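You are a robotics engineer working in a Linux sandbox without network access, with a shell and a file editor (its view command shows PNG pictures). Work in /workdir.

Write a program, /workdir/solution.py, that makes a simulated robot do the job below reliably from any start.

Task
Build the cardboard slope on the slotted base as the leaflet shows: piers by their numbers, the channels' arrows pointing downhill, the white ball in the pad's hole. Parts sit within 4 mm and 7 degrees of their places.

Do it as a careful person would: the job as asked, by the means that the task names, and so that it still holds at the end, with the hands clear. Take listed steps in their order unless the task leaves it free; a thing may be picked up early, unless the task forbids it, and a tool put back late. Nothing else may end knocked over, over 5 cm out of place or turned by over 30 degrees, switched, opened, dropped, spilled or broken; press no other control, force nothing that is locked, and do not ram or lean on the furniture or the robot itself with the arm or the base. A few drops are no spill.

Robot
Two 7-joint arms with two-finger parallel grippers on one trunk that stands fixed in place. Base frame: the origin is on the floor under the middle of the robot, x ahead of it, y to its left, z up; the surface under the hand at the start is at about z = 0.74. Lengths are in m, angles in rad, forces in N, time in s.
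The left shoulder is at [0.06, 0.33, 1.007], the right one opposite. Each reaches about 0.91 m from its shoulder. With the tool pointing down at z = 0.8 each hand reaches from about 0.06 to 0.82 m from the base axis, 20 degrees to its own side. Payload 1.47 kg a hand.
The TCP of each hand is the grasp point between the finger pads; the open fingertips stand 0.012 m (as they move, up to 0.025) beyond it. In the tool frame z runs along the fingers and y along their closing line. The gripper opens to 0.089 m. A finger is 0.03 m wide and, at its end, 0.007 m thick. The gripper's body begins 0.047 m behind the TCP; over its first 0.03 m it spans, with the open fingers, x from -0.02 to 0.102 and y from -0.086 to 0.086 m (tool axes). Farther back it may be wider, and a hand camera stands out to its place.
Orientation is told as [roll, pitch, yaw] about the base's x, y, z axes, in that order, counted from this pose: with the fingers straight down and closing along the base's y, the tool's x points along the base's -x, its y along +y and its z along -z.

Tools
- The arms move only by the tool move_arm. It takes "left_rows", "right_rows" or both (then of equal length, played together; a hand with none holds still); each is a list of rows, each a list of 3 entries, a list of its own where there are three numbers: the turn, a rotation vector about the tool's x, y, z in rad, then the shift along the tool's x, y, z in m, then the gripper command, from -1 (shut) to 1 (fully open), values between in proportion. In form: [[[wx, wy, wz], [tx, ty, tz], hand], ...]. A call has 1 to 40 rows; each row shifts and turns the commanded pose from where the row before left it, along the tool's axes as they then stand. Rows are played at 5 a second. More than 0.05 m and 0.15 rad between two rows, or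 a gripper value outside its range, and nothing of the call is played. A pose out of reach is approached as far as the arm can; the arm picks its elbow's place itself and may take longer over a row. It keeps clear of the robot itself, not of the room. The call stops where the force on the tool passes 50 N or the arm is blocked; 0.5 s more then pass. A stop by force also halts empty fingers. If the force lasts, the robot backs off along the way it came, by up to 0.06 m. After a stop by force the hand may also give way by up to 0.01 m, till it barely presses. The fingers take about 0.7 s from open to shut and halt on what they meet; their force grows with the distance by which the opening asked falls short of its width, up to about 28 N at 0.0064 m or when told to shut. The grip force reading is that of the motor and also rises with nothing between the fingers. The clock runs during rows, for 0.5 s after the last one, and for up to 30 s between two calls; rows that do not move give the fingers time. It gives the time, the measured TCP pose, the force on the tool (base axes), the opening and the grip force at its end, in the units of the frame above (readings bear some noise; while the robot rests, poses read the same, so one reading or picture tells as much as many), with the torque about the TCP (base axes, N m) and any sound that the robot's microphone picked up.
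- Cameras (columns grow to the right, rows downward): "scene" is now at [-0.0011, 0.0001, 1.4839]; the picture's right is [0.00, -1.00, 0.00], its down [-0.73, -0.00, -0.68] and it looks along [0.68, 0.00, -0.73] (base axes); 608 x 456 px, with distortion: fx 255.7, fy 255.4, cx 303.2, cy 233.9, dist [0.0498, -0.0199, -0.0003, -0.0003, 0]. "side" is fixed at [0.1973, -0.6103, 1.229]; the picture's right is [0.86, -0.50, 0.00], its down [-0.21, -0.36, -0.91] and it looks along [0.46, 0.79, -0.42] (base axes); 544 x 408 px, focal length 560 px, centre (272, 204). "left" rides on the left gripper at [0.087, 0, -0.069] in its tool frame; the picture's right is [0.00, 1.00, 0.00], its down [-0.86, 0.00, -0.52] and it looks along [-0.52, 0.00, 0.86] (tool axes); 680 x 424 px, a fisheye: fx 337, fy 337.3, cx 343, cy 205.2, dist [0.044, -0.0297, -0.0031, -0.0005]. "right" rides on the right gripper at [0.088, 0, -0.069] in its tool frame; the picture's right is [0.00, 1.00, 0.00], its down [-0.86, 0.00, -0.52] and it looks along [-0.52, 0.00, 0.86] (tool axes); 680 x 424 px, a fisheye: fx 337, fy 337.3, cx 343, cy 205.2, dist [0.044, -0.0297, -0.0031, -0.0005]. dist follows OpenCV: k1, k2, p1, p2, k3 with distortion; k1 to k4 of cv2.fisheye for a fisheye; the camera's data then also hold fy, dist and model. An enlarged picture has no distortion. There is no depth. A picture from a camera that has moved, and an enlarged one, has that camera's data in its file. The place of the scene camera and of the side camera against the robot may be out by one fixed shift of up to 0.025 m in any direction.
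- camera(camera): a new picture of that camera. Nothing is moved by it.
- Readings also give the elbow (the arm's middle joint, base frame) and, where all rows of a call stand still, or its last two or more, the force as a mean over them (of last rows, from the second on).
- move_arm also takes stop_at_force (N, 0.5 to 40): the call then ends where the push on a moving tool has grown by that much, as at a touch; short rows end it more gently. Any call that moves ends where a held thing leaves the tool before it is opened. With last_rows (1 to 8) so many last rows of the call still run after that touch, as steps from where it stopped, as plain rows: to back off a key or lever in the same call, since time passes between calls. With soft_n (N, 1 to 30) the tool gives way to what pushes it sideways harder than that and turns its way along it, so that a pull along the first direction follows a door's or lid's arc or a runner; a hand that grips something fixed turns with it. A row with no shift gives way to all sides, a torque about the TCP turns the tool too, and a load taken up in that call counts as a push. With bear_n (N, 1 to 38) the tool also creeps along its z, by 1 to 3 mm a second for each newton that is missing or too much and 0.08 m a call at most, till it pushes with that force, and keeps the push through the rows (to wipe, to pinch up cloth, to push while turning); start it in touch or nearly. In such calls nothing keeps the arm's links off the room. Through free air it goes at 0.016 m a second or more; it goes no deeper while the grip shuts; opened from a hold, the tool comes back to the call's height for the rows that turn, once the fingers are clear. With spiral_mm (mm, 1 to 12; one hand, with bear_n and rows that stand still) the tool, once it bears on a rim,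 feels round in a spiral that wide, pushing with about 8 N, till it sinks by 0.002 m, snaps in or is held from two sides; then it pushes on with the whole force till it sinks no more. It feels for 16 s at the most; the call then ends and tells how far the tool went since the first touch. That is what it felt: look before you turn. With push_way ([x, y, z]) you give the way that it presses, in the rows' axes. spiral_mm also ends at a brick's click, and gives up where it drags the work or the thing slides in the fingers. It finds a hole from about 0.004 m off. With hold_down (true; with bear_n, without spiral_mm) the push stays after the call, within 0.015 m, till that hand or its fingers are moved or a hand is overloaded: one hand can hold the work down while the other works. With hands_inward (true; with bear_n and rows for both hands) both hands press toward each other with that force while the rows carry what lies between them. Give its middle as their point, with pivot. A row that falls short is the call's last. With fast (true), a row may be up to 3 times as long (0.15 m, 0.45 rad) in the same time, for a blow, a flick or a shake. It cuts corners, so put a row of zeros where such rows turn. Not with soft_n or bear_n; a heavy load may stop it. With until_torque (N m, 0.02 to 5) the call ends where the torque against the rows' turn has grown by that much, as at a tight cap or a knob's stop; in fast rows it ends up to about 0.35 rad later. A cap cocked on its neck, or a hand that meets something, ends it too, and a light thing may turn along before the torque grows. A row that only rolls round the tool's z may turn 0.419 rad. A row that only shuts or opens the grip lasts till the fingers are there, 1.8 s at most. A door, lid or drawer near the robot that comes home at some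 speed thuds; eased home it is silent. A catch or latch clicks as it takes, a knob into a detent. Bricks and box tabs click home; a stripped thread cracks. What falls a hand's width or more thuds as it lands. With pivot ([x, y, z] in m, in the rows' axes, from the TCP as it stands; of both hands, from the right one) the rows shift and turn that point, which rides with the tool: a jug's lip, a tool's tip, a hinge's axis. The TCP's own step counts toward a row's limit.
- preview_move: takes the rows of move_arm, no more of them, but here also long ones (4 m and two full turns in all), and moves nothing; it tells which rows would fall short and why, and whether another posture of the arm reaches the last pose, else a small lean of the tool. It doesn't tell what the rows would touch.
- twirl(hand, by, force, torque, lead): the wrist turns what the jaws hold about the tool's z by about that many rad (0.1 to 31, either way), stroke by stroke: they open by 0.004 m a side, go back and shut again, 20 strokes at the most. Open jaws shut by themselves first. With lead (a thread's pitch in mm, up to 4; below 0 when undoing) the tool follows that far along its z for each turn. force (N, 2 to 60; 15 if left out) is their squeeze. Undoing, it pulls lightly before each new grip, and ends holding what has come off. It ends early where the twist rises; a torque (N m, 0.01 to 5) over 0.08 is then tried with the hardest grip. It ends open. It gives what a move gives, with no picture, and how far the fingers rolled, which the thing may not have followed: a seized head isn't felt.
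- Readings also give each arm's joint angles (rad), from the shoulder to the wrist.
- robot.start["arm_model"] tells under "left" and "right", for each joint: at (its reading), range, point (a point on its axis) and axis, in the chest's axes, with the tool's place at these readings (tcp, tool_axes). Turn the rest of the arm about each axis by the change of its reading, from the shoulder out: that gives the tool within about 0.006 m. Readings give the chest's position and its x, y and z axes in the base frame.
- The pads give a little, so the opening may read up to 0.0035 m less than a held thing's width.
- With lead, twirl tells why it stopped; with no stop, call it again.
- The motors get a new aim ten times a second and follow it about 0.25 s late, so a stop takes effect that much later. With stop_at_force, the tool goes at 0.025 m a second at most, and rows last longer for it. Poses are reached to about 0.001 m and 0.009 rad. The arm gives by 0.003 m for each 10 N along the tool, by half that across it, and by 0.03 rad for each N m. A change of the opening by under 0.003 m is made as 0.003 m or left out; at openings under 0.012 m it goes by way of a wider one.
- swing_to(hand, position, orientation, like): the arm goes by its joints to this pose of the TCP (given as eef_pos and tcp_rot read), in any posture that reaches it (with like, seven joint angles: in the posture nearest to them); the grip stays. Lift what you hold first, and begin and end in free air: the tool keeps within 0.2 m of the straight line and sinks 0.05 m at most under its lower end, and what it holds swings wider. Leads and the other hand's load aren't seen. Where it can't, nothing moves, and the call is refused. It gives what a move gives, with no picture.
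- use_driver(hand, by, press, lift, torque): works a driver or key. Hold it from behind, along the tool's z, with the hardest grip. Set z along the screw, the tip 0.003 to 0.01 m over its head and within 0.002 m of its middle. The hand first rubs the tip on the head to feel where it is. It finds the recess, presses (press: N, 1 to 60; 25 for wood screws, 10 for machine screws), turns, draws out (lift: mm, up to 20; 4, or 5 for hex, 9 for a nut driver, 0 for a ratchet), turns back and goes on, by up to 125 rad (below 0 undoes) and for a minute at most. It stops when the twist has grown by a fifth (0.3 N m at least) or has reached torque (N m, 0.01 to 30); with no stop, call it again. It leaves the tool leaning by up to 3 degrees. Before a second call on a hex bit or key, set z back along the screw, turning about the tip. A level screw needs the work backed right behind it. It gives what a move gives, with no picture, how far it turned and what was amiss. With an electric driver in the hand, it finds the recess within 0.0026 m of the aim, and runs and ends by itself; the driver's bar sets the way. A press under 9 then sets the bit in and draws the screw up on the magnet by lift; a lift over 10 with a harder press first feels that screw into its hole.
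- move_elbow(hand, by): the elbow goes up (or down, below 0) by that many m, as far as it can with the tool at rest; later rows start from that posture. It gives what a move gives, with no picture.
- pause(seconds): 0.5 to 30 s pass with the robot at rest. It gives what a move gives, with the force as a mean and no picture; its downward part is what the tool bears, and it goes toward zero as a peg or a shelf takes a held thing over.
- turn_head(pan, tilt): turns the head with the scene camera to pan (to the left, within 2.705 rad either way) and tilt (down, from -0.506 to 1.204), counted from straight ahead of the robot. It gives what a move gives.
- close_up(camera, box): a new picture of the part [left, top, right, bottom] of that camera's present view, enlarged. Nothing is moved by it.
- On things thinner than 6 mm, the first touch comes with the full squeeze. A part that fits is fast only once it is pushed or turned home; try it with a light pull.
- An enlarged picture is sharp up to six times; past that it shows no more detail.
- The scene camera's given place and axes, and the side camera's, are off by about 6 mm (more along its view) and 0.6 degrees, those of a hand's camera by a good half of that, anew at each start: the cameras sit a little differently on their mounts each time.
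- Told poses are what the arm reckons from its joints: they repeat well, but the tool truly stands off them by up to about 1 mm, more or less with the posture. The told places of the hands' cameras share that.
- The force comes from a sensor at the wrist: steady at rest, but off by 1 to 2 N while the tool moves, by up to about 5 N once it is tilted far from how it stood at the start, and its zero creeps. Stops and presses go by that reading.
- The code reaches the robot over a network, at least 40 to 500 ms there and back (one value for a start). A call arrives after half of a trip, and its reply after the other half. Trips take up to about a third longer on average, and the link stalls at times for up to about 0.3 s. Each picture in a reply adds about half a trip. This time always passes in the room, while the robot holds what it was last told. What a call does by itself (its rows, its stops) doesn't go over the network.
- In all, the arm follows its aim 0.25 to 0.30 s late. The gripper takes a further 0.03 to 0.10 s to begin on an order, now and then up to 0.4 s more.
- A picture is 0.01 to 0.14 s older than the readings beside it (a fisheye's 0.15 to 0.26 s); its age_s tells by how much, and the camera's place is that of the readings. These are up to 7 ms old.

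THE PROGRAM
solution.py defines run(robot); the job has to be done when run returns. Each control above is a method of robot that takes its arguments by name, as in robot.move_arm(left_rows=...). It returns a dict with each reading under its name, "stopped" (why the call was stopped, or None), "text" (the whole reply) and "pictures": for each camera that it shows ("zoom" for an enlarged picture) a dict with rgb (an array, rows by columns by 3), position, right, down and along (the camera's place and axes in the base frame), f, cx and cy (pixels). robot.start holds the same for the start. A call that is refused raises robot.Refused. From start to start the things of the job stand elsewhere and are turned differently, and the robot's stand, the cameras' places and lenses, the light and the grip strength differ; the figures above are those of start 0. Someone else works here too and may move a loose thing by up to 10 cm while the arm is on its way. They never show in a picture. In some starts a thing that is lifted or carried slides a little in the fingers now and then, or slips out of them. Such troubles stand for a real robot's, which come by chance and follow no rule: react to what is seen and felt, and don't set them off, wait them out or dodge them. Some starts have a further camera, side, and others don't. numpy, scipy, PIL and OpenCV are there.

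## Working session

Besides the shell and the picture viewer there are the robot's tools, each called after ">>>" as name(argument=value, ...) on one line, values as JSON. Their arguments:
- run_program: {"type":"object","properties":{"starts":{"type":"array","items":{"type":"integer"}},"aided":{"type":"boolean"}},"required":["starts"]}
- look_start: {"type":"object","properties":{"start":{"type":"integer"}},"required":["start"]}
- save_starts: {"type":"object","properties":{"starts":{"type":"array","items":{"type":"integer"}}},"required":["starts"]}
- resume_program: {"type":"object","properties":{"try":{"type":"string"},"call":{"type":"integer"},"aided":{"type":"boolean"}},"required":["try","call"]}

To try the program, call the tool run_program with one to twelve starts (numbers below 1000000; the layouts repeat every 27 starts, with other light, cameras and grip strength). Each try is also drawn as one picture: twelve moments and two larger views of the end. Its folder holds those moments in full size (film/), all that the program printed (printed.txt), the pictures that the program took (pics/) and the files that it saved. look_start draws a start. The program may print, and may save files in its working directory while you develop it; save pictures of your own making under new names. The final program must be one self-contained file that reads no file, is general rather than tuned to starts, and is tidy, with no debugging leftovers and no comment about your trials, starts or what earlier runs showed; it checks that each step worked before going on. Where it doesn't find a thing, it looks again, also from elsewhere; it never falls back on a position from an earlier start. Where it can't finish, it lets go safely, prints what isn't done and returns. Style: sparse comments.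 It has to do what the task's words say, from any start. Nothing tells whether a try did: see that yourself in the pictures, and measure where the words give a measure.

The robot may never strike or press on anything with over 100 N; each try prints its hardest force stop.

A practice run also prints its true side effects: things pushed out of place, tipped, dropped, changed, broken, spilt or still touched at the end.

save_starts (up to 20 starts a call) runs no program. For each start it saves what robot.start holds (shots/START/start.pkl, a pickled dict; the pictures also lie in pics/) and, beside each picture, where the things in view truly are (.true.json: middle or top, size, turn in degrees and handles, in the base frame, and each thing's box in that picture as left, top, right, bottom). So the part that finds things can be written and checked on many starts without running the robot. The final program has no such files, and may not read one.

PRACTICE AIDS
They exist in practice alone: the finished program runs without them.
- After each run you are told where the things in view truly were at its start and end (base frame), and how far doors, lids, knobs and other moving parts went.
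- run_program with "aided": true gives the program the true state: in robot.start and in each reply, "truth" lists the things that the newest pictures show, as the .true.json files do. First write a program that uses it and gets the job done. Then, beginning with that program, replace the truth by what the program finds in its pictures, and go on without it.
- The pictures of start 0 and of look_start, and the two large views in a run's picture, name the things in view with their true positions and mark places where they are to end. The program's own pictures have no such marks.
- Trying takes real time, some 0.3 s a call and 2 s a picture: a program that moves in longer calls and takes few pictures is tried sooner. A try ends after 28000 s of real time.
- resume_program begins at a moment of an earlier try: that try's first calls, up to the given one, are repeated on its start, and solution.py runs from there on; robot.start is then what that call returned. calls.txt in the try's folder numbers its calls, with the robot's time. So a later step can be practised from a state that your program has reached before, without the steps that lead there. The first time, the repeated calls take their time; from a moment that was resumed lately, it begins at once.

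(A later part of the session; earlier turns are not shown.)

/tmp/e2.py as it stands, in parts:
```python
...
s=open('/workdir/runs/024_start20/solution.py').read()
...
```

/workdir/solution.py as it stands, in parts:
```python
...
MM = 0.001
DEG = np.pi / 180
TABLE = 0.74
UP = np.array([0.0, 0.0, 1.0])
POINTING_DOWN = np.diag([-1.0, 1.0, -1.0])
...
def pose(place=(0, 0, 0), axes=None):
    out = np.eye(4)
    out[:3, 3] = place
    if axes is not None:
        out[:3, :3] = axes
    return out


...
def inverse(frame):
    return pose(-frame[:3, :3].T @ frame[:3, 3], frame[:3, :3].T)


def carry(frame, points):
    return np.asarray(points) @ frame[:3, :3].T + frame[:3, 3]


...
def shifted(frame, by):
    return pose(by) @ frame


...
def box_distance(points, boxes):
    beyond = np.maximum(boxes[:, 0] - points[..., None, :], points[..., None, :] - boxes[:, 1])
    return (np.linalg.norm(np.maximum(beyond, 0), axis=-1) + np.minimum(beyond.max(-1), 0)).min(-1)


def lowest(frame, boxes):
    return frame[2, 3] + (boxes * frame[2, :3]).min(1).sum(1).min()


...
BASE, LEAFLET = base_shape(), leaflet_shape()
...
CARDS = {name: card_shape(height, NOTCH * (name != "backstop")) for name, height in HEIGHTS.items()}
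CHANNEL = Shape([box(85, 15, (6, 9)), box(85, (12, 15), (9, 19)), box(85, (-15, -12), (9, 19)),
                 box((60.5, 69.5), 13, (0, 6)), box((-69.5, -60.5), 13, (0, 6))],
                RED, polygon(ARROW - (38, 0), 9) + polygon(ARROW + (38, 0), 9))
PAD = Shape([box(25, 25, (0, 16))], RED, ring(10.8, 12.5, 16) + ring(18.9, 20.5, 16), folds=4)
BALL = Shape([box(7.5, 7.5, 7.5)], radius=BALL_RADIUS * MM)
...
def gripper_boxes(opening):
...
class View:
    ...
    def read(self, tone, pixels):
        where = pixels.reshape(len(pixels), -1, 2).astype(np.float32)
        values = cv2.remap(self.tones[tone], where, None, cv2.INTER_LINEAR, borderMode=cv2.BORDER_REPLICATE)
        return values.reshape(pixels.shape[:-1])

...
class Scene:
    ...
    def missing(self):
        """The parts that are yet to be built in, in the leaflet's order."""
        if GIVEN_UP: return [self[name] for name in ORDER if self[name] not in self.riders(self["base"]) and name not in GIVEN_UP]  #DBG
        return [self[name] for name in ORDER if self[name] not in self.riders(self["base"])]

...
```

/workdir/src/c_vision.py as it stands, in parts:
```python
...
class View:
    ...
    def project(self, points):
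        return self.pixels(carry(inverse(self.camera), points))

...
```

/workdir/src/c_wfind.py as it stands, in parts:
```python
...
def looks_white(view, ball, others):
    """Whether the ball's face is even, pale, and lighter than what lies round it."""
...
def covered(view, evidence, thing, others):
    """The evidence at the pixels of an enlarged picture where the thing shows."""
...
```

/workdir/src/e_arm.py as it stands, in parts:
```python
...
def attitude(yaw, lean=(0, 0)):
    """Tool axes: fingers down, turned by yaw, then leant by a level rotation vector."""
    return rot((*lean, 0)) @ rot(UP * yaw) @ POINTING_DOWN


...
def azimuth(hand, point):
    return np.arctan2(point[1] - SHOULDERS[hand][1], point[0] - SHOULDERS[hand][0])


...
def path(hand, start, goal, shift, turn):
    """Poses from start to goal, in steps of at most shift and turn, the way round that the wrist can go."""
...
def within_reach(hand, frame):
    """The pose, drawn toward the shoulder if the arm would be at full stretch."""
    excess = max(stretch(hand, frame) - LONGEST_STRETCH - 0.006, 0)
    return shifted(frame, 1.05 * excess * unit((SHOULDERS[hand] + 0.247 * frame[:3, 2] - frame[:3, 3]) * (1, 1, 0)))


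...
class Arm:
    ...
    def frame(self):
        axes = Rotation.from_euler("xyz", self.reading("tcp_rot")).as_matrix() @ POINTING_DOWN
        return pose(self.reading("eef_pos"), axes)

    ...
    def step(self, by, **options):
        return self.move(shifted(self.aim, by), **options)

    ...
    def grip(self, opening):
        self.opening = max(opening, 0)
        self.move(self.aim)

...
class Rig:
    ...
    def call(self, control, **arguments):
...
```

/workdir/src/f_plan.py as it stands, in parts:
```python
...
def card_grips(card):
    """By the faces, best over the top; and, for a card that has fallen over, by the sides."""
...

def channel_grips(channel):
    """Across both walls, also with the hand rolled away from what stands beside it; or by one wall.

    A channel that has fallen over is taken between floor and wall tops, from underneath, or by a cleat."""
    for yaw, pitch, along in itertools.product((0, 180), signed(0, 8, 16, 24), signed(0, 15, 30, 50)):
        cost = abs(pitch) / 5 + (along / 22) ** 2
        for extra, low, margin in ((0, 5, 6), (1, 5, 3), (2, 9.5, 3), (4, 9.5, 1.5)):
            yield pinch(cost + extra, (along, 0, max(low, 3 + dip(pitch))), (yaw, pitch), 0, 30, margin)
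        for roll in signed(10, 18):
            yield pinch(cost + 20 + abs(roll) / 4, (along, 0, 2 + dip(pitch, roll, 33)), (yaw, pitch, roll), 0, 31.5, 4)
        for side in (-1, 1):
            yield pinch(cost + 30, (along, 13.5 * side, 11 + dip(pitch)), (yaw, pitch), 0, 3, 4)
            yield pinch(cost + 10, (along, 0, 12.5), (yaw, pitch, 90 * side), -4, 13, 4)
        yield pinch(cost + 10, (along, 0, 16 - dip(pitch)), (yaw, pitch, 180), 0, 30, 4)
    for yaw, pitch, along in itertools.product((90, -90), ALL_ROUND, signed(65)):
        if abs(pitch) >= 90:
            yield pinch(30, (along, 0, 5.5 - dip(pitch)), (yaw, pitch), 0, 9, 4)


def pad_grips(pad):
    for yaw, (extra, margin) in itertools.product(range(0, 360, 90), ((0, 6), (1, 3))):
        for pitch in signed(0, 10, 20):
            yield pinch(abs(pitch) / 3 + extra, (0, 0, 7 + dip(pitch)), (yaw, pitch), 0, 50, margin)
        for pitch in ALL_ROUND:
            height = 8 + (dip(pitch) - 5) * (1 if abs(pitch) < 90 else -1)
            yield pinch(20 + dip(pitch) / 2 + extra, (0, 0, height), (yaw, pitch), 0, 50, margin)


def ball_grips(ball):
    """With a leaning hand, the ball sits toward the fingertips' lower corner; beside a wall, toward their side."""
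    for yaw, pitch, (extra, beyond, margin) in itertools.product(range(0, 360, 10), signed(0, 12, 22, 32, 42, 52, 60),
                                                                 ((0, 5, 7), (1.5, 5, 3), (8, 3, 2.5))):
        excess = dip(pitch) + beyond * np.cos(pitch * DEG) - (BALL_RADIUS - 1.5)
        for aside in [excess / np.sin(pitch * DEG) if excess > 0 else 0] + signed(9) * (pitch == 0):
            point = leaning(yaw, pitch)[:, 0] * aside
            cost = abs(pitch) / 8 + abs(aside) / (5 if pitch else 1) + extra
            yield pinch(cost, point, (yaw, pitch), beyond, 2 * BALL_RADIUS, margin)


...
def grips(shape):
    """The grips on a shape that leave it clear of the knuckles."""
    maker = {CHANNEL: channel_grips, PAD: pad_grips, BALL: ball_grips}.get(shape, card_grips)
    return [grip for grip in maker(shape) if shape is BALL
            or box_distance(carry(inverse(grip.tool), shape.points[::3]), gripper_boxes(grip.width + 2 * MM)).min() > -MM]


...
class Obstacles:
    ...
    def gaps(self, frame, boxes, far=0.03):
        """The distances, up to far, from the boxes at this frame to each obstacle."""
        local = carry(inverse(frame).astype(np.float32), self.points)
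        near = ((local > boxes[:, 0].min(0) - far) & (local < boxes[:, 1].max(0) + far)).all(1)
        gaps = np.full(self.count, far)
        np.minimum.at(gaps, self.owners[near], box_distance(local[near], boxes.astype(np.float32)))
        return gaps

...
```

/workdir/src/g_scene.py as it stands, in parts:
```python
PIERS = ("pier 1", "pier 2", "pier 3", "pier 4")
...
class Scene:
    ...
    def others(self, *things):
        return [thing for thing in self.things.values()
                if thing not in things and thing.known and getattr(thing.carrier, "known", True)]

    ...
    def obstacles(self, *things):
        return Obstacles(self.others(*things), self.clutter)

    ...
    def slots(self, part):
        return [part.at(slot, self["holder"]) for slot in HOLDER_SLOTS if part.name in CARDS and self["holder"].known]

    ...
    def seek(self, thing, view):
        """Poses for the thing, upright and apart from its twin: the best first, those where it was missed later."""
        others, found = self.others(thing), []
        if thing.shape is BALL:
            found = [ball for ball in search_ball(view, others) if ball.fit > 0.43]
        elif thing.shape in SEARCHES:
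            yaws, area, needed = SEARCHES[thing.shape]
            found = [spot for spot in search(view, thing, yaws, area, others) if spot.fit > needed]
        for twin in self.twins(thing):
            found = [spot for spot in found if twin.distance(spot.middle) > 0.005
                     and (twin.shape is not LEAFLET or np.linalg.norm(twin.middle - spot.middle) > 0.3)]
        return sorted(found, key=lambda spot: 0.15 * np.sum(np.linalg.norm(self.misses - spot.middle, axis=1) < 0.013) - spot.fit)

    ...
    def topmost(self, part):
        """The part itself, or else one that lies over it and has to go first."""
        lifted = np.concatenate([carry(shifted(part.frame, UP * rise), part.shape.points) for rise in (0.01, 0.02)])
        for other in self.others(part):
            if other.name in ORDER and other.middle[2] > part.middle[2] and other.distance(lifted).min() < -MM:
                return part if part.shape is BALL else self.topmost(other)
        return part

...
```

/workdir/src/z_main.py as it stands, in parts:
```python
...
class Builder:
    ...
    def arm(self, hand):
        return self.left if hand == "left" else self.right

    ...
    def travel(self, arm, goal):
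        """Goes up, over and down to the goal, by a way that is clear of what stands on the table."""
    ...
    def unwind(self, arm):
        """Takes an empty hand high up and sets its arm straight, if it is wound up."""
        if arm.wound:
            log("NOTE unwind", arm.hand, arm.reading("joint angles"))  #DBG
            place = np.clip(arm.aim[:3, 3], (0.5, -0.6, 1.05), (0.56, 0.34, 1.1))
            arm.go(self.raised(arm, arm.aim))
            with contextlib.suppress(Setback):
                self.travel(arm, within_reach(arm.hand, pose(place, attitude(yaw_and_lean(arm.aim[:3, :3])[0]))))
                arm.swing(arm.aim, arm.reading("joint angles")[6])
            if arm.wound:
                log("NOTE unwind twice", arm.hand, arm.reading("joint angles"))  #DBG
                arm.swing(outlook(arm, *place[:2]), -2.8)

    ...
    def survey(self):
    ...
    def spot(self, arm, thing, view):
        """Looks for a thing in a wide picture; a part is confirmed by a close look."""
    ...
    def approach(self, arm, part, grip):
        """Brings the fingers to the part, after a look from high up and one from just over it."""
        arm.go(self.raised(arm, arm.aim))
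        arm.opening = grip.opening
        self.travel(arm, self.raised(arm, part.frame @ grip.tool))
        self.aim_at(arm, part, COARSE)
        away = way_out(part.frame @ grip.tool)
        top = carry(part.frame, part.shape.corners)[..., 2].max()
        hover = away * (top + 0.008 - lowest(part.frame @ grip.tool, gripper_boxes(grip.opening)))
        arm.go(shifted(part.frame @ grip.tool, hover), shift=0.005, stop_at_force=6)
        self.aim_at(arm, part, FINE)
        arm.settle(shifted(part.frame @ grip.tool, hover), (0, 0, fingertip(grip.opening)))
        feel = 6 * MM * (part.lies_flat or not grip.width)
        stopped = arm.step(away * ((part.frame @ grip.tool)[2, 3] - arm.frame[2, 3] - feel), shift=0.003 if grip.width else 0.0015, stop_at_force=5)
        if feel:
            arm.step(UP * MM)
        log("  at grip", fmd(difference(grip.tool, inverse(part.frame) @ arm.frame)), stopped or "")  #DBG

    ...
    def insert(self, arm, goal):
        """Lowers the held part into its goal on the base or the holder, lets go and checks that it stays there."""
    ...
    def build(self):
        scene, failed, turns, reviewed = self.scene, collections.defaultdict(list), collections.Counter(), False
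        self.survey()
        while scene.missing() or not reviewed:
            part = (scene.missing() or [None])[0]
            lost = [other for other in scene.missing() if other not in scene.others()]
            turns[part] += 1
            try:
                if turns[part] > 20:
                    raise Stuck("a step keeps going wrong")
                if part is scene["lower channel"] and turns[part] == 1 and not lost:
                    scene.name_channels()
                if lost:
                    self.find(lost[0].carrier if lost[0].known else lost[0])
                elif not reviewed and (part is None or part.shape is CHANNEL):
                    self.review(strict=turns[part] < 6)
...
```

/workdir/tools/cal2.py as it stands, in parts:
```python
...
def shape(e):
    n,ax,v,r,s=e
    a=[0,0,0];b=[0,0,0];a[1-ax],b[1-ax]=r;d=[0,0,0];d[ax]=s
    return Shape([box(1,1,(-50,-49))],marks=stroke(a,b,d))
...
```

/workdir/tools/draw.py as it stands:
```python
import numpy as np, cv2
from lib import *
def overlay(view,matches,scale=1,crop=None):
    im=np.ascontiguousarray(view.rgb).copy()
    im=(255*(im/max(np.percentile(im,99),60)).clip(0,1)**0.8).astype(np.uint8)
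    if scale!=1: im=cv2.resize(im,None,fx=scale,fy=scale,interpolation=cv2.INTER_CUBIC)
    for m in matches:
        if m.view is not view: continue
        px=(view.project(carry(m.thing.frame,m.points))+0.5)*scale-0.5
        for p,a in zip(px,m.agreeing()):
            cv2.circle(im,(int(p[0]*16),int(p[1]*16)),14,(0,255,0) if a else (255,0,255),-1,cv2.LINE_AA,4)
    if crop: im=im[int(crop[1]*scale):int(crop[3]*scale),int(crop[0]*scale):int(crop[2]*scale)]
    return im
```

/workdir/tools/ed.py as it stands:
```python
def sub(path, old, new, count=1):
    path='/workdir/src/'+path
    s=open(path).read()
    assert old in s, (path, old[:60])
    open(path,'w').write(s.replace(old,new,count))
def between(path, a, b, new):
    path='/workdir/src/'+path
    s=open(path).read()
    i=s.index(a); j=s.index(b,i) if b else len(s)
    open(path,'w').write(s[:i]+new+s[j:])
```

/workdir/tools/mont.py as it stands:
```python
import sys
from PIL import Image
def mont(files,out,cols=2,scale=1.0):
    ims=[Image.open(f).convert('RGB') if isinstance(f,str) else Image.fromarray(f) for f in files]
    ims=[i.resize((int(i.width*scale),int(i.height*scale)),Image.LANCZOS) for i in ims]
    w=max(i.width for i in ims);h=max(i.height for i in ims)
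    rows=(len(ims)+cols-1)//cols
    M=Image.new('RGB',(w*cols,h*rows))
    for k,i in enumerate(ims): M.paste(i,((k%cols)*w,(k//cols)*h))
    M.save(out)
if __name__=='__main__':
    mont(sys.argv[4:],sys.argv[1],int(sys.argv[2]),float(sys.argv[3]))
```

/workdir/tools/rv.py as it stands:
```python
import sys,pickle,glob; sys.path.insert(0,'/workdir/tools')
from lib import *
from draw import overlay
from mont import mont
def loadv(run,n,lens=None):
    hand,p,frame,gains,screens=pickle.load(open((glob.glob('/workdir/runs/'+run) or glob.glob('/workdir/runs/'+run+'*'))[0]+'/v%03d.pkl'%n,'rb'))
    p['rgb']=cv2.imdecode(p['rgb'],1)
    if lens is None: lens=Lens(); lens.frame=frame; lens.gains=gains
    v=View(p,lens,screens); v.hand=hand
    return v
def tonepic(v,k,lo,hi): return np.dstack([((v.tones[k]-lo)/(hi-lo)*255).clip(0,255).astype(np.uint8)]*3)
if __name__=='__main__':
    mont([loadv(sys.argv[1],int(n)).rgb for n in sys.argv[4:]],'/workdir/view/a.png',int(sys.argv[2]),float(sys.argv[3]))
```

```bash
cd /workdir; python tools/brief.py 043 | sed 's/\[#[0-9]* NOTE tilt[^]]*\]//g; s/  */ /g' | cut -c1-600; cat tools/build.py
```

```text
043_start74: {f018 0.96 e1 t0 z749} {f021 0.82 e1 t0 z749} P1:L P2:L~ P3:L~ [#121 poor pier 3 0.6] P4:L pad:R~ B:L lo:R up:R25 ball:R #267 468s
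043_start75: P1:L P2:L [#66 slip] {f027 0.97 e0 t90 z784} P2:R57>t {f033 0.98 e1 t90 z743} P2:R20~ P3:R [#139 slip] {f049 0.93 e0 t0 z776} P3:L P4:L pad:R B:R~ lo:R up:R ball:R #312 578s
043_start76: P1:L P2:L P3:L~ [#96 poor pier 3 0.66] P4:L pad:R~ B:L lo:R up:R ball:R #241 393s
043_start77: P1:L~ P2:L~ P3:L~ P4:L pad:R B:L lo:R up:R ball:R #237 421s
043_start79: P1:L~ P2:L P3:L P4:L~ [#121 poor pier 4 0.58] pad:R~ B:L~ lo:L up:L ball:R #242 450s
043_start80: P1:L P2:L P3:L~ P4:L~ pad:R B:R16~ lo:R up:R33 ball:R #249 514s
043_start81: P1:L P2:L P3:L P4:L pad:R~ B:L~ [#162 poor backstop 0.62] lo:R up:L25 ball:R #236 456s
043_start82: P1:L P2:L P3:L~ P4:L pad:R~ B:L [#160 poor backstop 0.67] lo:R up:L ball:R #239 448s
043_start83: P1:L P2:L P3:L P4:L~ pad:R~ B:L lo:R up:R ball:R #242 391s
043_start84: P1:L P2:L~ P3:L~ P4:L pad:R~ B:L~ lo:R up:R ball:R #254 431s
043_start85: P1:L~ P2:L P3:L P4:L pad:R~ B:L lo:R up:R ball:R #237 400s
043_start105: P1:L P2:L~ P3:L P4:L pad:R [#125 gone] pad:R~ B:L~ lo:R up:R ball:R90 #249 507s
import glob,sys,re
def source(final=False,upto='zz'):
    out=''
    for f in sorted(glob.glob('/workdir/src/*.py')):
        name=f.split('/')[-1]
        if name>upto or (final and 'dbg' in name): continue
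        out+=open(f).read()
    if final: out=''.join(l for l in out.splitlines(True) if '#DBG' not in l)
    return out.rstrip('\n')+'\n'
if __name__=='__main__':
    if 'lib' not in sys.argv: open('/workdir/solution.py','w').write(source('final' in sys.argv))
    open('/workdir/tools/lib.py','w').write(source())
```

```bash
cd /workdir; grep -v "^    #" runs/043_start74/log.txt | head -32 | cut -c1-200; cd tools; python rv.py 043_start74 2 0.9 6 1
```

```text
seek base 0.99 [606.5 -24.  739.8] [  0.3   0.3 -90. ]
calibrated right 0.99 [608.2 -20.7 740. ] [  0.    0.  -89.8] lens [-0.7  2.1  2. ] [-0.1 -0.2  0.3]
seek leaflet 1 0.97 [ 833.8 -111.7  740. ] [ -0.   -0.  -87.2]
seek leaflet 2 0.92 [ 848.  -596.5  740.1] [ -0.   -0.  -89.9]
seek pad 0.87 [ 566.8 -369.5  739.8] [ 0.  -0.  83.9]
  confirm pad 1.0 [ 0.2  0.2 -0.6] [ 0.3 -0.2 -0.1] vs truth [-0.3 -2.3 -0.7]
seek lower channel 0.64 [ 708.8 -197.1  739.7] [  -0.    -0.1 -100.5]
  confirm lower channel 0.69 [ 0.3 -0.2 -0. ] [0.  0.1 0. ] vs truth [-0.4 -1.4  0.2]
seek lower channel 0.33 [ 773.2 -125.7  740. ] [-0.   0.  88.2]
  confirm lower channel 0.42 [-0.5 -5.5  0.2] [   0.4   -0.1 -179.3] vs truth [-2.3 -1.4  0.7]
seek upper channel 0.64 [ 708.8 -197.1  739.7] [  -0.    -0.1 -100.5]
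  confirm upper channel 0.72 [ 0.3 -0.2 -0. ] [0.  0.1 0. ] vs truth [-0.4 -1.3  0.2]
seek ball 0.88 [ 627.7 -289.9  749.5] [0. 0. 0.]
  confirm ball 0.81 [ 0.7 -0.8  0. ] [0. 0. 0.] vs truth [-0.6 -1.7  0.5]
calibrated left 0.99 [607.9 -20.9 740. ] [  0.    0.  -90.1] lens [ 2.2  1.7 -0.9] [-0.1  0.2 -0.1]
seek holder 0.72 [713.8 180.7 739.7] [ -0.2  -0.  -88.1]
order [24565. 23068. 20554. 20395.]
holder 0.98 [710.5 181.2 740. ] [  0.    0.  -88.2] vs truth [-1.5 -0.8  0. ] ['1 0.94', '2 0.91', '3 0.99', '4 0.89', 'p 0.89']
FIND lower channel [660. -50. 750.]
NOTE unwind right [ 0.29  0.12 -0.6   1.69  0.32  1.44  1.22]
  fallen lower channel 0.96 [ 782.5 -125.3  739.6] [  5.   -0.1 -89.3] vs truth [ 0.7 -0.3  0.1] {'centre': [0.781, -0.125, 0.749], 'yaw': -89.0, 'tilt': 0, 'foot_top_z': [0.74, 0.759]}
NOTE unwind right [ 0.89  0.8  -0.93  1.16  0.62  1.46  1.62]
  fallen lower channel 0.82 [ 782.3 -125.3  739.4] [  1.2  -0.4 -89.4] vs truth [ 1.1 -0.3 -0.1] {'centre': [0.781, -0.125, 0.749], 'yaw': -89.0, 'tilt': 0, 'foot_top_z': [0.74, 0.759]}
== pier 1 left cost 1.0 grip [ 0.   0.  88.8] [-180.    0.   90.] open 20 to base [607.7 149.3 746. ] [  0.    0.  -89.8]
  holder fit 0.6 vs truth [-1.8 -1.5  0. ]
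  confirm pier 1 0.57 [ 3.7 -1.   0. ] [-0.   0.1  0.1] vs truth [-1.5 -1.4  0. ]
  holder fit 0.6 vs truth [-1.3 -1.3  0. ]
  confirm pier 1 0.53 [-0.3  0.4 -0. ] [0.  0.1 0. ] vs truth [-1.1 -1.1  0. ]
  at grip [ 0.   0.2 -0.4] [-0.1  0.2  0. ] 
  inspect pier 1 base 0.94 [1.1 0.  0.5] [0.  0.  0.1] part 0.93 [ 0.8 -0.4 -0.2] [-0.1 -0.1  0.1] dev [-0.   0.8 28.4] [ 0.  -0.1  0.2] vs truth [-0.4 -1.  -0.1]
  inspect pier 1 base 0.93 [1.3 0.4 0.6] [0.  0.  0.1] part 0.91 [ 0.1  0.8 -0.4] [ 0.  -0.1  0. ] dev [-0.1  0.8 16. ] [-0.1 -0.1  0.3] vs truth [-0.9 -0.1 -0.4]
  ready [-0.  -0.2 15.3] [-0.1 -0.1  0.1]
```

View /workdir/view/a.png

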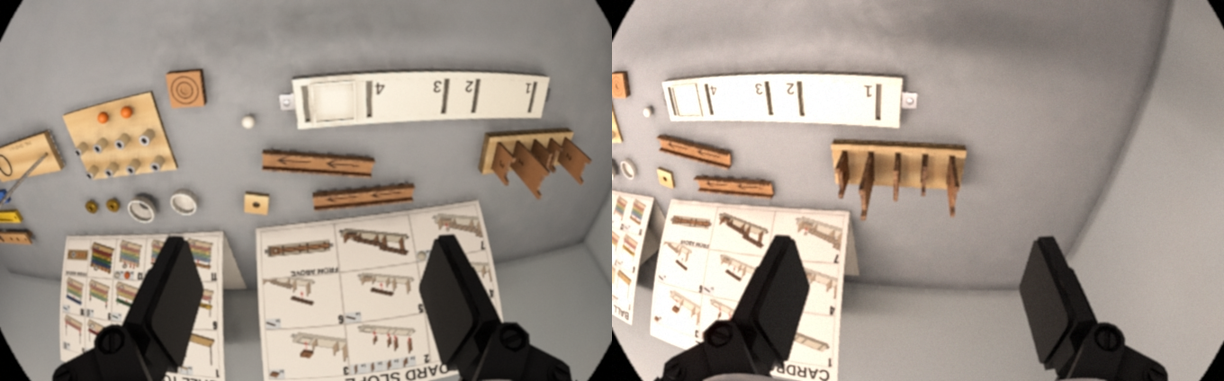

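```bash
cd /workdir; python tools/build.py final; wc solution.py; python - <<'E'
import ast,re,collections
src=open('/workdir/solution.py').read(); t=ast.parse(src)
names=collections.Counter(n.id for n in ast.walk(t) if isinstance(n,ast.Name) and isinstance(n.ctx,ast.Load))
attrs=collections.Counter(n.attr for n in ast.walk(t) if isinstance(n,ast.Attribute) and isinstance(n.ctx,ast.Load))
for n in ast.walk(t):
    if isinstance(n,(ast.FunctionDef,ast.ClassDef)) and not names[n.name] and not attrs[n.name] and not n.name.startswith('__'): print('unused def',n.name)
    if isinstance(n,ast.Name) and isinstance(n.ctx,ast.Store) and not names[n.id] and n.id!='_': print('unused name',n.id,n.lineno)
    if isinstance(n,ast.Attribute) and isinstance(n.ctx,ast.Store) and not attrs[n.attr]: print('unused attr',n.attr,n.lineno)
for f in ast.walk(t):
    if isinstance(f,ast.FunctionDef):
        loads={n.id for n in ast.walk(f) if isinstance(n,ast.Name) and isinstance(n.ctx,ast.Load)}
        st={n.id for n in ast.walk(f) if isinstance(n,ast.Name) and isinstance(n.ctx,ast.Store)}|{a.arg for a in f.args.args}
        u=st-loads-{'_','self'}
        if u: print('local',f.name,u)
import builtins
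defined={n.id for n in ast.walk(t) if isinstance(n,ast.Name) and isinstance(n.ctx,ast.Store)}|{n.name for n in ast.walk(t) if isinstance(n,(ast.FunctionDef,ast.ClassDef))}|{a.arg for n in ast.walk(t) if isinstance(n,ast.arguments) for a in n.args+n.kwonlyargs+[x for x in (n.vararg,n.kwarg) if x]}|{(a.asname or a.name) for n in ast.walk(t) if isinstance(n,(ast.Import,ast.ImportFrom)) for a in n.names}|{n.name for n in ast.walk(t) if isinstance(n,ast.ExceptHandler) and n.name}
print('undefined',[n for n in names if n not in defined and not hasattr(builtins,n)])
L=src.splitlines(); print([(i+1,len(l)) for i,l in enumerate(L) if len(l)>125])
print([l for l in L if '#' in l])
E
```

```text
 1770 10986 88157 solution.py
unused def run
local channel_grips {'channel'}
local pad_grips {'pad'}
local ball_grips {'ball'}
local approach {'stopped'}
undefined []
[(1296, 130), (1333, 132), (1506, 134), (1529, 126), (1618, 148), (1687, 126), (1729, 128)]
["# Measures of the kit in mm. The base's x runs downhill, a channel's along its arrows.", '# By tone: the least step that makes an edge, and how unsure its place is, in pixels and in metres.', "# A grip's tool is its pose in the part's axes.", '# By shape: the yaws and the area to search, and the fit that a wide picture has to give.', '    # Getting about', '    # Finding things', '    # Handling parts']
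```

```bash
cd /workdir; awk 'length>120 {print FILENAME": "FNR": "length": "$0}' solution.py | cut -c14-
```

```text
417: 122:                 steps = [np.linspace(corners[k], corners[k + 4], 2 + int(np.ptp(corners[:, 0]) / 0.05)) for k in range(4)]
629: 122:     """Fits a held part from poses in which it has slid or swivelled out of its hold; keeps one that is clearly better."""
657: 122:     face, around = (ball.middle + np.concatenate([rim * part for part in parts]) for parts in ((0.1, 0.3, 0.5), (1.6, 2)))
664: 123:     return np.ptp(light) < 0.6 and np.percentile(light, 80) > beside and np.median(red) < 0.08 and np.median(yellow) < 0.11
812: 121:             evidence = np.concatenate([covered(view, image, thing, others) for view, image in zip(views, maps)] + [[-1]])
996: 123:         like = [float(angle) for angle in (-self.side * azimuth(self.hand, frame[:3, 3]), 0.2, 0, 1.7, 0, 1.3, last_joint)]
999: 125:             self.rig.call("swing_to", hand=self.hand, position=frame[:3, 3].tolist(), orientation=angles.tolist(), like=like)
1121: 122:             or box_distance(carry(inverse(grip.tool), shape.points[::3]), gripper_boxes(grip.width + 2 * MM)).min() > -MM]
1253: 121:     """What is known of the table: the things by name, the clutter that is none of them, and where things were missed."""
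1296: 130:         return sorted(found, key=lambda spot: 0.15 * np.sum(np.linalg.norm(self.misses - spot.middle, axis=1) < 0.013) - spot.fit)
1333: 132:         free = [slot for slot in self.slots(part) if obstacles.gaps(shifted(slot.frame, UP * 0.02), part.shape.boxes).min() > 0.004]
1365: 123: OUTLOOKS = (("right", 0.55, -0.2), ("left", 0.55, 0.2), ("right", 0.6, -0.38), ("right", 0.44, -0.1), ("left", 0.44, 0.15),
1488: 123:                 self.travel(arm, within_reach(arm.hand, pose((x - 0.1, min(y, 0.36), z), attitude(np.pi, (0, -25 * DEG)))))
1506: 134:                 if not found.known or thing.shape is BALL and (found.fit < 0.7 or not looks_white(close, found, self.scene.others())):
1529: 126:                 if best.fit < 0.7 and len(visited) < 5 and all(np.linalg.norm((point - seen)[:2]) > 0.06 for seen in visited):
1576: 122:             part.known = part.fit > (0.5 if part.shape is BALL else 0.7 if part.level and part.name not in CARDS else 0.4)
1618: 148:         stopped = arm.step(away * ((part.frame @ grip.tool)[2, 3] - arm.frame[2, 3] - feel), shift=0.003 if grip.width else 0.0015, stop_at_force=5)
1687: 126:                     arm.step(UP * (TABLE - 0.01 - lowest(arm.part.frame, arm.part.shape.boxes)), shift=0.003, stop_at_force=4)
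1729: 128:             leans = strict and part.name in PIERS and scene.topmost(part) is part and np.linalg.norm(tops[0] - tops[1]) > 4 * MM
```

```bash
cd /workdir; cp -r src src_v3; python - <<'E'
import sys; sys.path.insert(0,'tools')
from ed import *
sub('c_vision.py','''                steps = [np.linspace(corners[k], corners[k + 4], 2 + int(np.ptp(corners[:, 0]) / 0.05)) for k in range(4)]
                pixels = np.clip(self.project(carry(thing.frame, np.stack(steps, 1))), -3000, 3000)''','''                sections = np.linspace(corners[:4], corners[4:], 2 + int(np.ptp(corners[:, 0]) / 0.05))
                pixels = np.clip(self.project(carry(thing.frame, sections)), -3000, 3000)''')
sub('c_wfind.py','''"""Fits a held part from poses in which it has slid or swivelled out of its hold; keeps one that is clearly better."""''','''"""Fits a held part from poses in which it has slid or swivelled in the fingers; keeps a clearly better one."""''')
sub('c_wfind.py','''    face, around = (ball.middle + np.concatenate([rim * part for part in parts]) for parts in ((0.1, 0.3, 0.5), (1.6, 2)))
''','''    face = ball.middle + np.concatenate([rim * share for share in (0.1, 0.3, 0.5)])
    around = ball.middle + np.concatenate([rim * share for share in (1.6, 2)])
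''')
sub('c_wfind.py','''    return np.ptp(light) < 0.6 and np.percentile(light, 80) > beside and np.median(red) < 0.08 and np.median(yellow) < 0.11''','''    pale = np.median(red) < 0.08 and np.median(yellow) < 0.11
    return pale and np.ptp(light) < 0.6 and np.percentile(light, 80) > beside''')
sub('c_wfind.py','''            evidence = np.concatenate([covered(view, image, thing, others) for view, image in zip(views, maps)] + [[-1]])''','''            evidence = np.concatenate([covered(*pair, thing, others) for pair in zip(views, maps)] + [[-1]])''')
sub('e_arm.py','''        like = [float(angle) for angle in (-self.side * azimuth(self.hand, frame[:3, 3]), 0.2, 0, 1.7, 0, 1.3, last_joint)]
        angles = Rotation.from_matrix(frame[:3, :3] @ POINTING_DOWN).as_euler("xyz")
        try:
            self.rig.call("swing_to", hand=self.hand, position=frame[:3, 3].tolist(), orientation=angles.tolist(), like=like)''','''        place, angles = frame[:3, 3].tolist(), Rotation.from_matrix(frame[:3, :3] @ POINTING_DOWN).as_euler("xyz")
        like = np.array([-self.side * azimuth(self.hand, place), 0.2, 0, 1.7, 0, 1.3, last_joint])
        try:
            self.rig.call("swing_to", hand=self.hand, position=place, orientation=angles.tolist(), like=like.tolist())''')
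sub('f_plan.py','def channel_grips(channel):','def channel_grips():')
sub('f_plan.py','def pad_grips(pad):','def pad_grips():')
sub('f_plan.py','def ball_grips(ball):','def ball_grips():')
sub('f_plan.py','''    maker = {CHANNEL: channel_grips, PAD: pad_grips, BALL: ball_grips}.get(shape, card_grips)
    return [grip for grip in maker(shape) if shape is BALL
            or box_distance(carry(inverse(grip.tool), shape.points[::3]), gripper_boxes(grip.width + 2 * MM)).min() > -MM]''','''    if shape is BALL:
        return list(ball_grips())
    choice = channel_grips() if shape is CHANNEL else pad_grips() if shape is PAD else card_grips(shape)
    points = shape.points[::3]
    return [grip for grip in choice
            if box_distance(carry(inverse(grip.tool), points), gripper_boxes(grip.width + 2 * MM)).min() > -MM]''')
sub('g_scene.py','''"""What is known of the table: the things by name, the clutter that is none of them, and where things were missed."""''','''"""What is known of the table: the things by name, other clutter, and the places where things were missed."""''')
sub('g_scene.py','''        return sorted(found, key=lambda spot: 0.15 * np.sum(np.linalg.norm(self.misses - spot.middle, axis=1) < 0.013) - spot.fit)
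''','''        return sorted(found, key=lambda spot: 0.15 * self.times_missed(spot.middle) - spot.fit)

    def times_missed(self, point):
        return np.sum(np.linalg.norm(self.misses - point, axis=1) < 0.013)
''')
sub('g_scene.py','''        free = [slot for slot in self.slots(part) if obstacles.gaps(shifted(slot.frame, UP * 0.02), part.shape.boxes).min() > 0.004]''','''        free = [slot for slot in self.slots(part)
                if obstacles.gaps(shifted(slot.frame, UP * 0.02), part.shape.boxes).min() > 0.004]''')
sub('z_main.py','''OUTLOOKS = (("right", 0.55, -0.2), ("left", 0.55, 0.2), ("right", 0.6, -0.38), ("right", 0.44, -0.1), ("left", 0.44, 0.15),
            ("right", 0.44, -0.42))''','''OUTLOOKS = (("right", 0.55, -0.2), ("left", 0.55, 0.2), ("right", 0.6, -0.38),
            ("right", 0.44, -0.1), ("left", 0.44, 0.15), ("right", 0.44, -0.42))''')
sub('z_main.py','''                self.travel(arm, within_reach(arm.hand, pose((x - 0.1, min(y, 0.36), z), attitude(np.pi, (0, -25 * DEG)))))''','''                stand = pose((x - 0.1, min(y, 0.36), z), attitude(np.pi, (0, -25 * DEG)))
                self.travel(arm, within_reach(arm.hand, stand))''')
sub('z_main.py','''                if not found.known or thing.shape is BALL and (found.fit < 0.7 or not looks_white(close, found, self.scene.others())):
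                    continue''','''                if thing.shape is BALL:
                    found.known = found.fit >= 0.7 and looks_white(close, found, self.scene.others())
                if not found.known:
                    continue''')
sub('z_main.py','''                if best.fit < 0.7 and len(visited) < 5 and all(np.linalg.norm((point - seen)[:2]) > 0.06 for seen in visited):''','''                fresh = all(np.linalg.norm((point - seen)[:2]) > 0.06 for seen in visited)
                if fresh and best.fit < 0.7 and len(visited) < 5:''')
sub('z_main.py','''            part.known = part.fit > (0.5 if part.shape is BALL else 0.7 if part.level and part.name not in CARDS else 0.4)''','''            needed = 0.5 if part.shape is BALL else 0.7 if part.level and part.name not in CARDS else 0.4
            part.known = part.fit > needed''')
sub('z_main.py','''        stopped = arm.step(away * ((part.frame @ grip.tool)[2, 3] - arm.frame[2, 3] - feel), shift=0.003 if grip.width else 0.0015, stop_at_force=5)''','''        depth = arm.frame[2, 3] - (part.frame @ grip.tool)[2, 3] + feel
        arm.step(-away * depth, shift=0.003 if grip.width else 0.0015, stop_at_force=5)''')
sub('z_main.py','''inverse(part.frame) @ arm.frame)), stopped or "")  #DBG''','''inverse(part.frame) @ arm.frame)))  #DBG''')
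sub('z_main.py','''                with contextlib.suppress(Setback):
                    arm.step(UP * (TABLE - 0.01 - lowest(arm.part.frame, arm.part.shape.boxes)), shift=0.003, stop_at_force=4)''','''                height = lowest(arm.part.frame, arm.part.shape.boxes) - TABLE
                with contextlib.suppress(Setback):
                    arm.step(-UP * (height + 0.01), shift=0.003, stop_at_force=4)''')
sub('z_main.py','''            leans = strict and part.name in PIERS and scene.topmost(part) is part and np.linalg.norm(tops[0] - tops[1]) > 4 * MM
''','''            bare_pier = part.name in PIERS and scene.topmost(part) is part
            leans = strict and bare_pier and np.linalg.norm(tops[0] - tops[1]) > 4 * MM
''')
E
python tools/build.py final; awk 'length>120 {print FNR": "length": "$0}' solution.py; python - <<'E'
import sys; sys.path.insert(0,'/workdir')
import solution as s, numpy as np
for sh in (s.BALL,s.CHANNEL,s.PAD,*s.CARDS.values()): print(len(s.grips(sh)),end=' ')
c=s.BASE.corners[0]; n=10
print(np.allclose(np.linspace(c[:4],c[4:],n),np.stack([np.linspace(c[k],c[k+4],n) for k in range(4)],1)))
E
rm -rf __pycache__
```

```text
1620 1270 232 712 720 774 858 796 True
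```

```bash
cd /workdir; python - <<'E'
import sys; sys.path.insert(0,'tools')
from ed import *
sub('z_main.py','''        self.survey()
        while scene.missing()''','''        try:
            self.survey()
        except Setback as setback:
            print("Trying again:", setback)
            self.survey()
        while scene.missing()''')
E
python tools/build.py final; tail -62 solution.py; md5sum solution.py
```

```text
                self.park(arm, self.scene["base"].middle)

    def review(self, strict):
        """Looks at what is built from both ends. A part that is out of place, or leans, counts as loose again."""
        scene, base = self.scene, self.scene["base"]
        self.withdraw()
        views = [arm.look(carry(base.frame, (x, 0, 0.05)), 0.13) for arm in self.rig.arms for x in (-0.1, 0.1)]
        free, parts = dict.fromkeys(views, play(3, 0.3)), scene.riders(base)
        fit(views, [base] + parts, free, scene.others())
        sightings = [part.at(part.own, base) for part in parts]
        for seen in sightings:
            free[seen] = play((3, 3, 1), 0) if seen.shape is BALL else play(3, 3)
        fit(views, [base] + sightings, free, scene.others())
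        for part, seen in zip(parts, sightings):
            tops = [carry(thing.frame, UP * part.shape.high[2]) for thing in (seen, part)]
            bare_pier = part.name in PIERS and scene.topmost(part) is part
            leans = strict and bare_pier and np.linalg.norm(tops[0] - tops[1]) > 4 * MM
            astray = not seen.is_at(part, 2.5 if strict and part.shape is CHANNEL else 4, 6)
            if leans or astray or seen.fit < 0.4:
                part.put(part.at(seen.frame), known=seen.fit > 0.7)

    def build(self):
        scene, failed, turns, reviewed = self.scene, collections.defaultdict(list), collections.Counter(), False
        try:
            self.survey()
        except Setback as setback:
            print("Trying again:", setback)
            self.survey()
        while scene.missing() or not reviewed:
            part = (scene.missing() or [None])[0]
            lost = [other for other in scene.missing() if other not in scene.others()]
            turns[part] += 1
            try:
                if turns[part] > 20:
                    raise Stuck("a step keeps going wrong")
                if part is scene["lower channel"] and turns[part] == 1 and not lost:
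                    scene.name_channels()
                if lost:
                    self.find(lost[0].carrier if lost[0].known else lost[0])
                elif not reviewed and (part is None or part.shape is CHANNEL):
                    self.review(strict=turns[part] < 6)
                    reviewed = True
                else:
                    plan = scene.next_plan(failed)
                    if plan is None:
                        raise Stuck(f"there is no way to grip the {part.name}")
                    self.transfer(plan, failed)
                    reviewed = reviewed and part.name == "lower channel"
            except Setback as setback:
                print("Trying again:", setback)
                reviewed = False


def run(robot):
    builder = Builder(robot)
    try:
        builder.build()
    except Exception as reason:
        builder.withdraw()
        print("Not in place:", ", ".join(part.name for part in builder.scene.missing()), "-", reason)
    else:
        print("The slope is built.")
91340a933721d26007b53d8ebb809e57  solution.py
```

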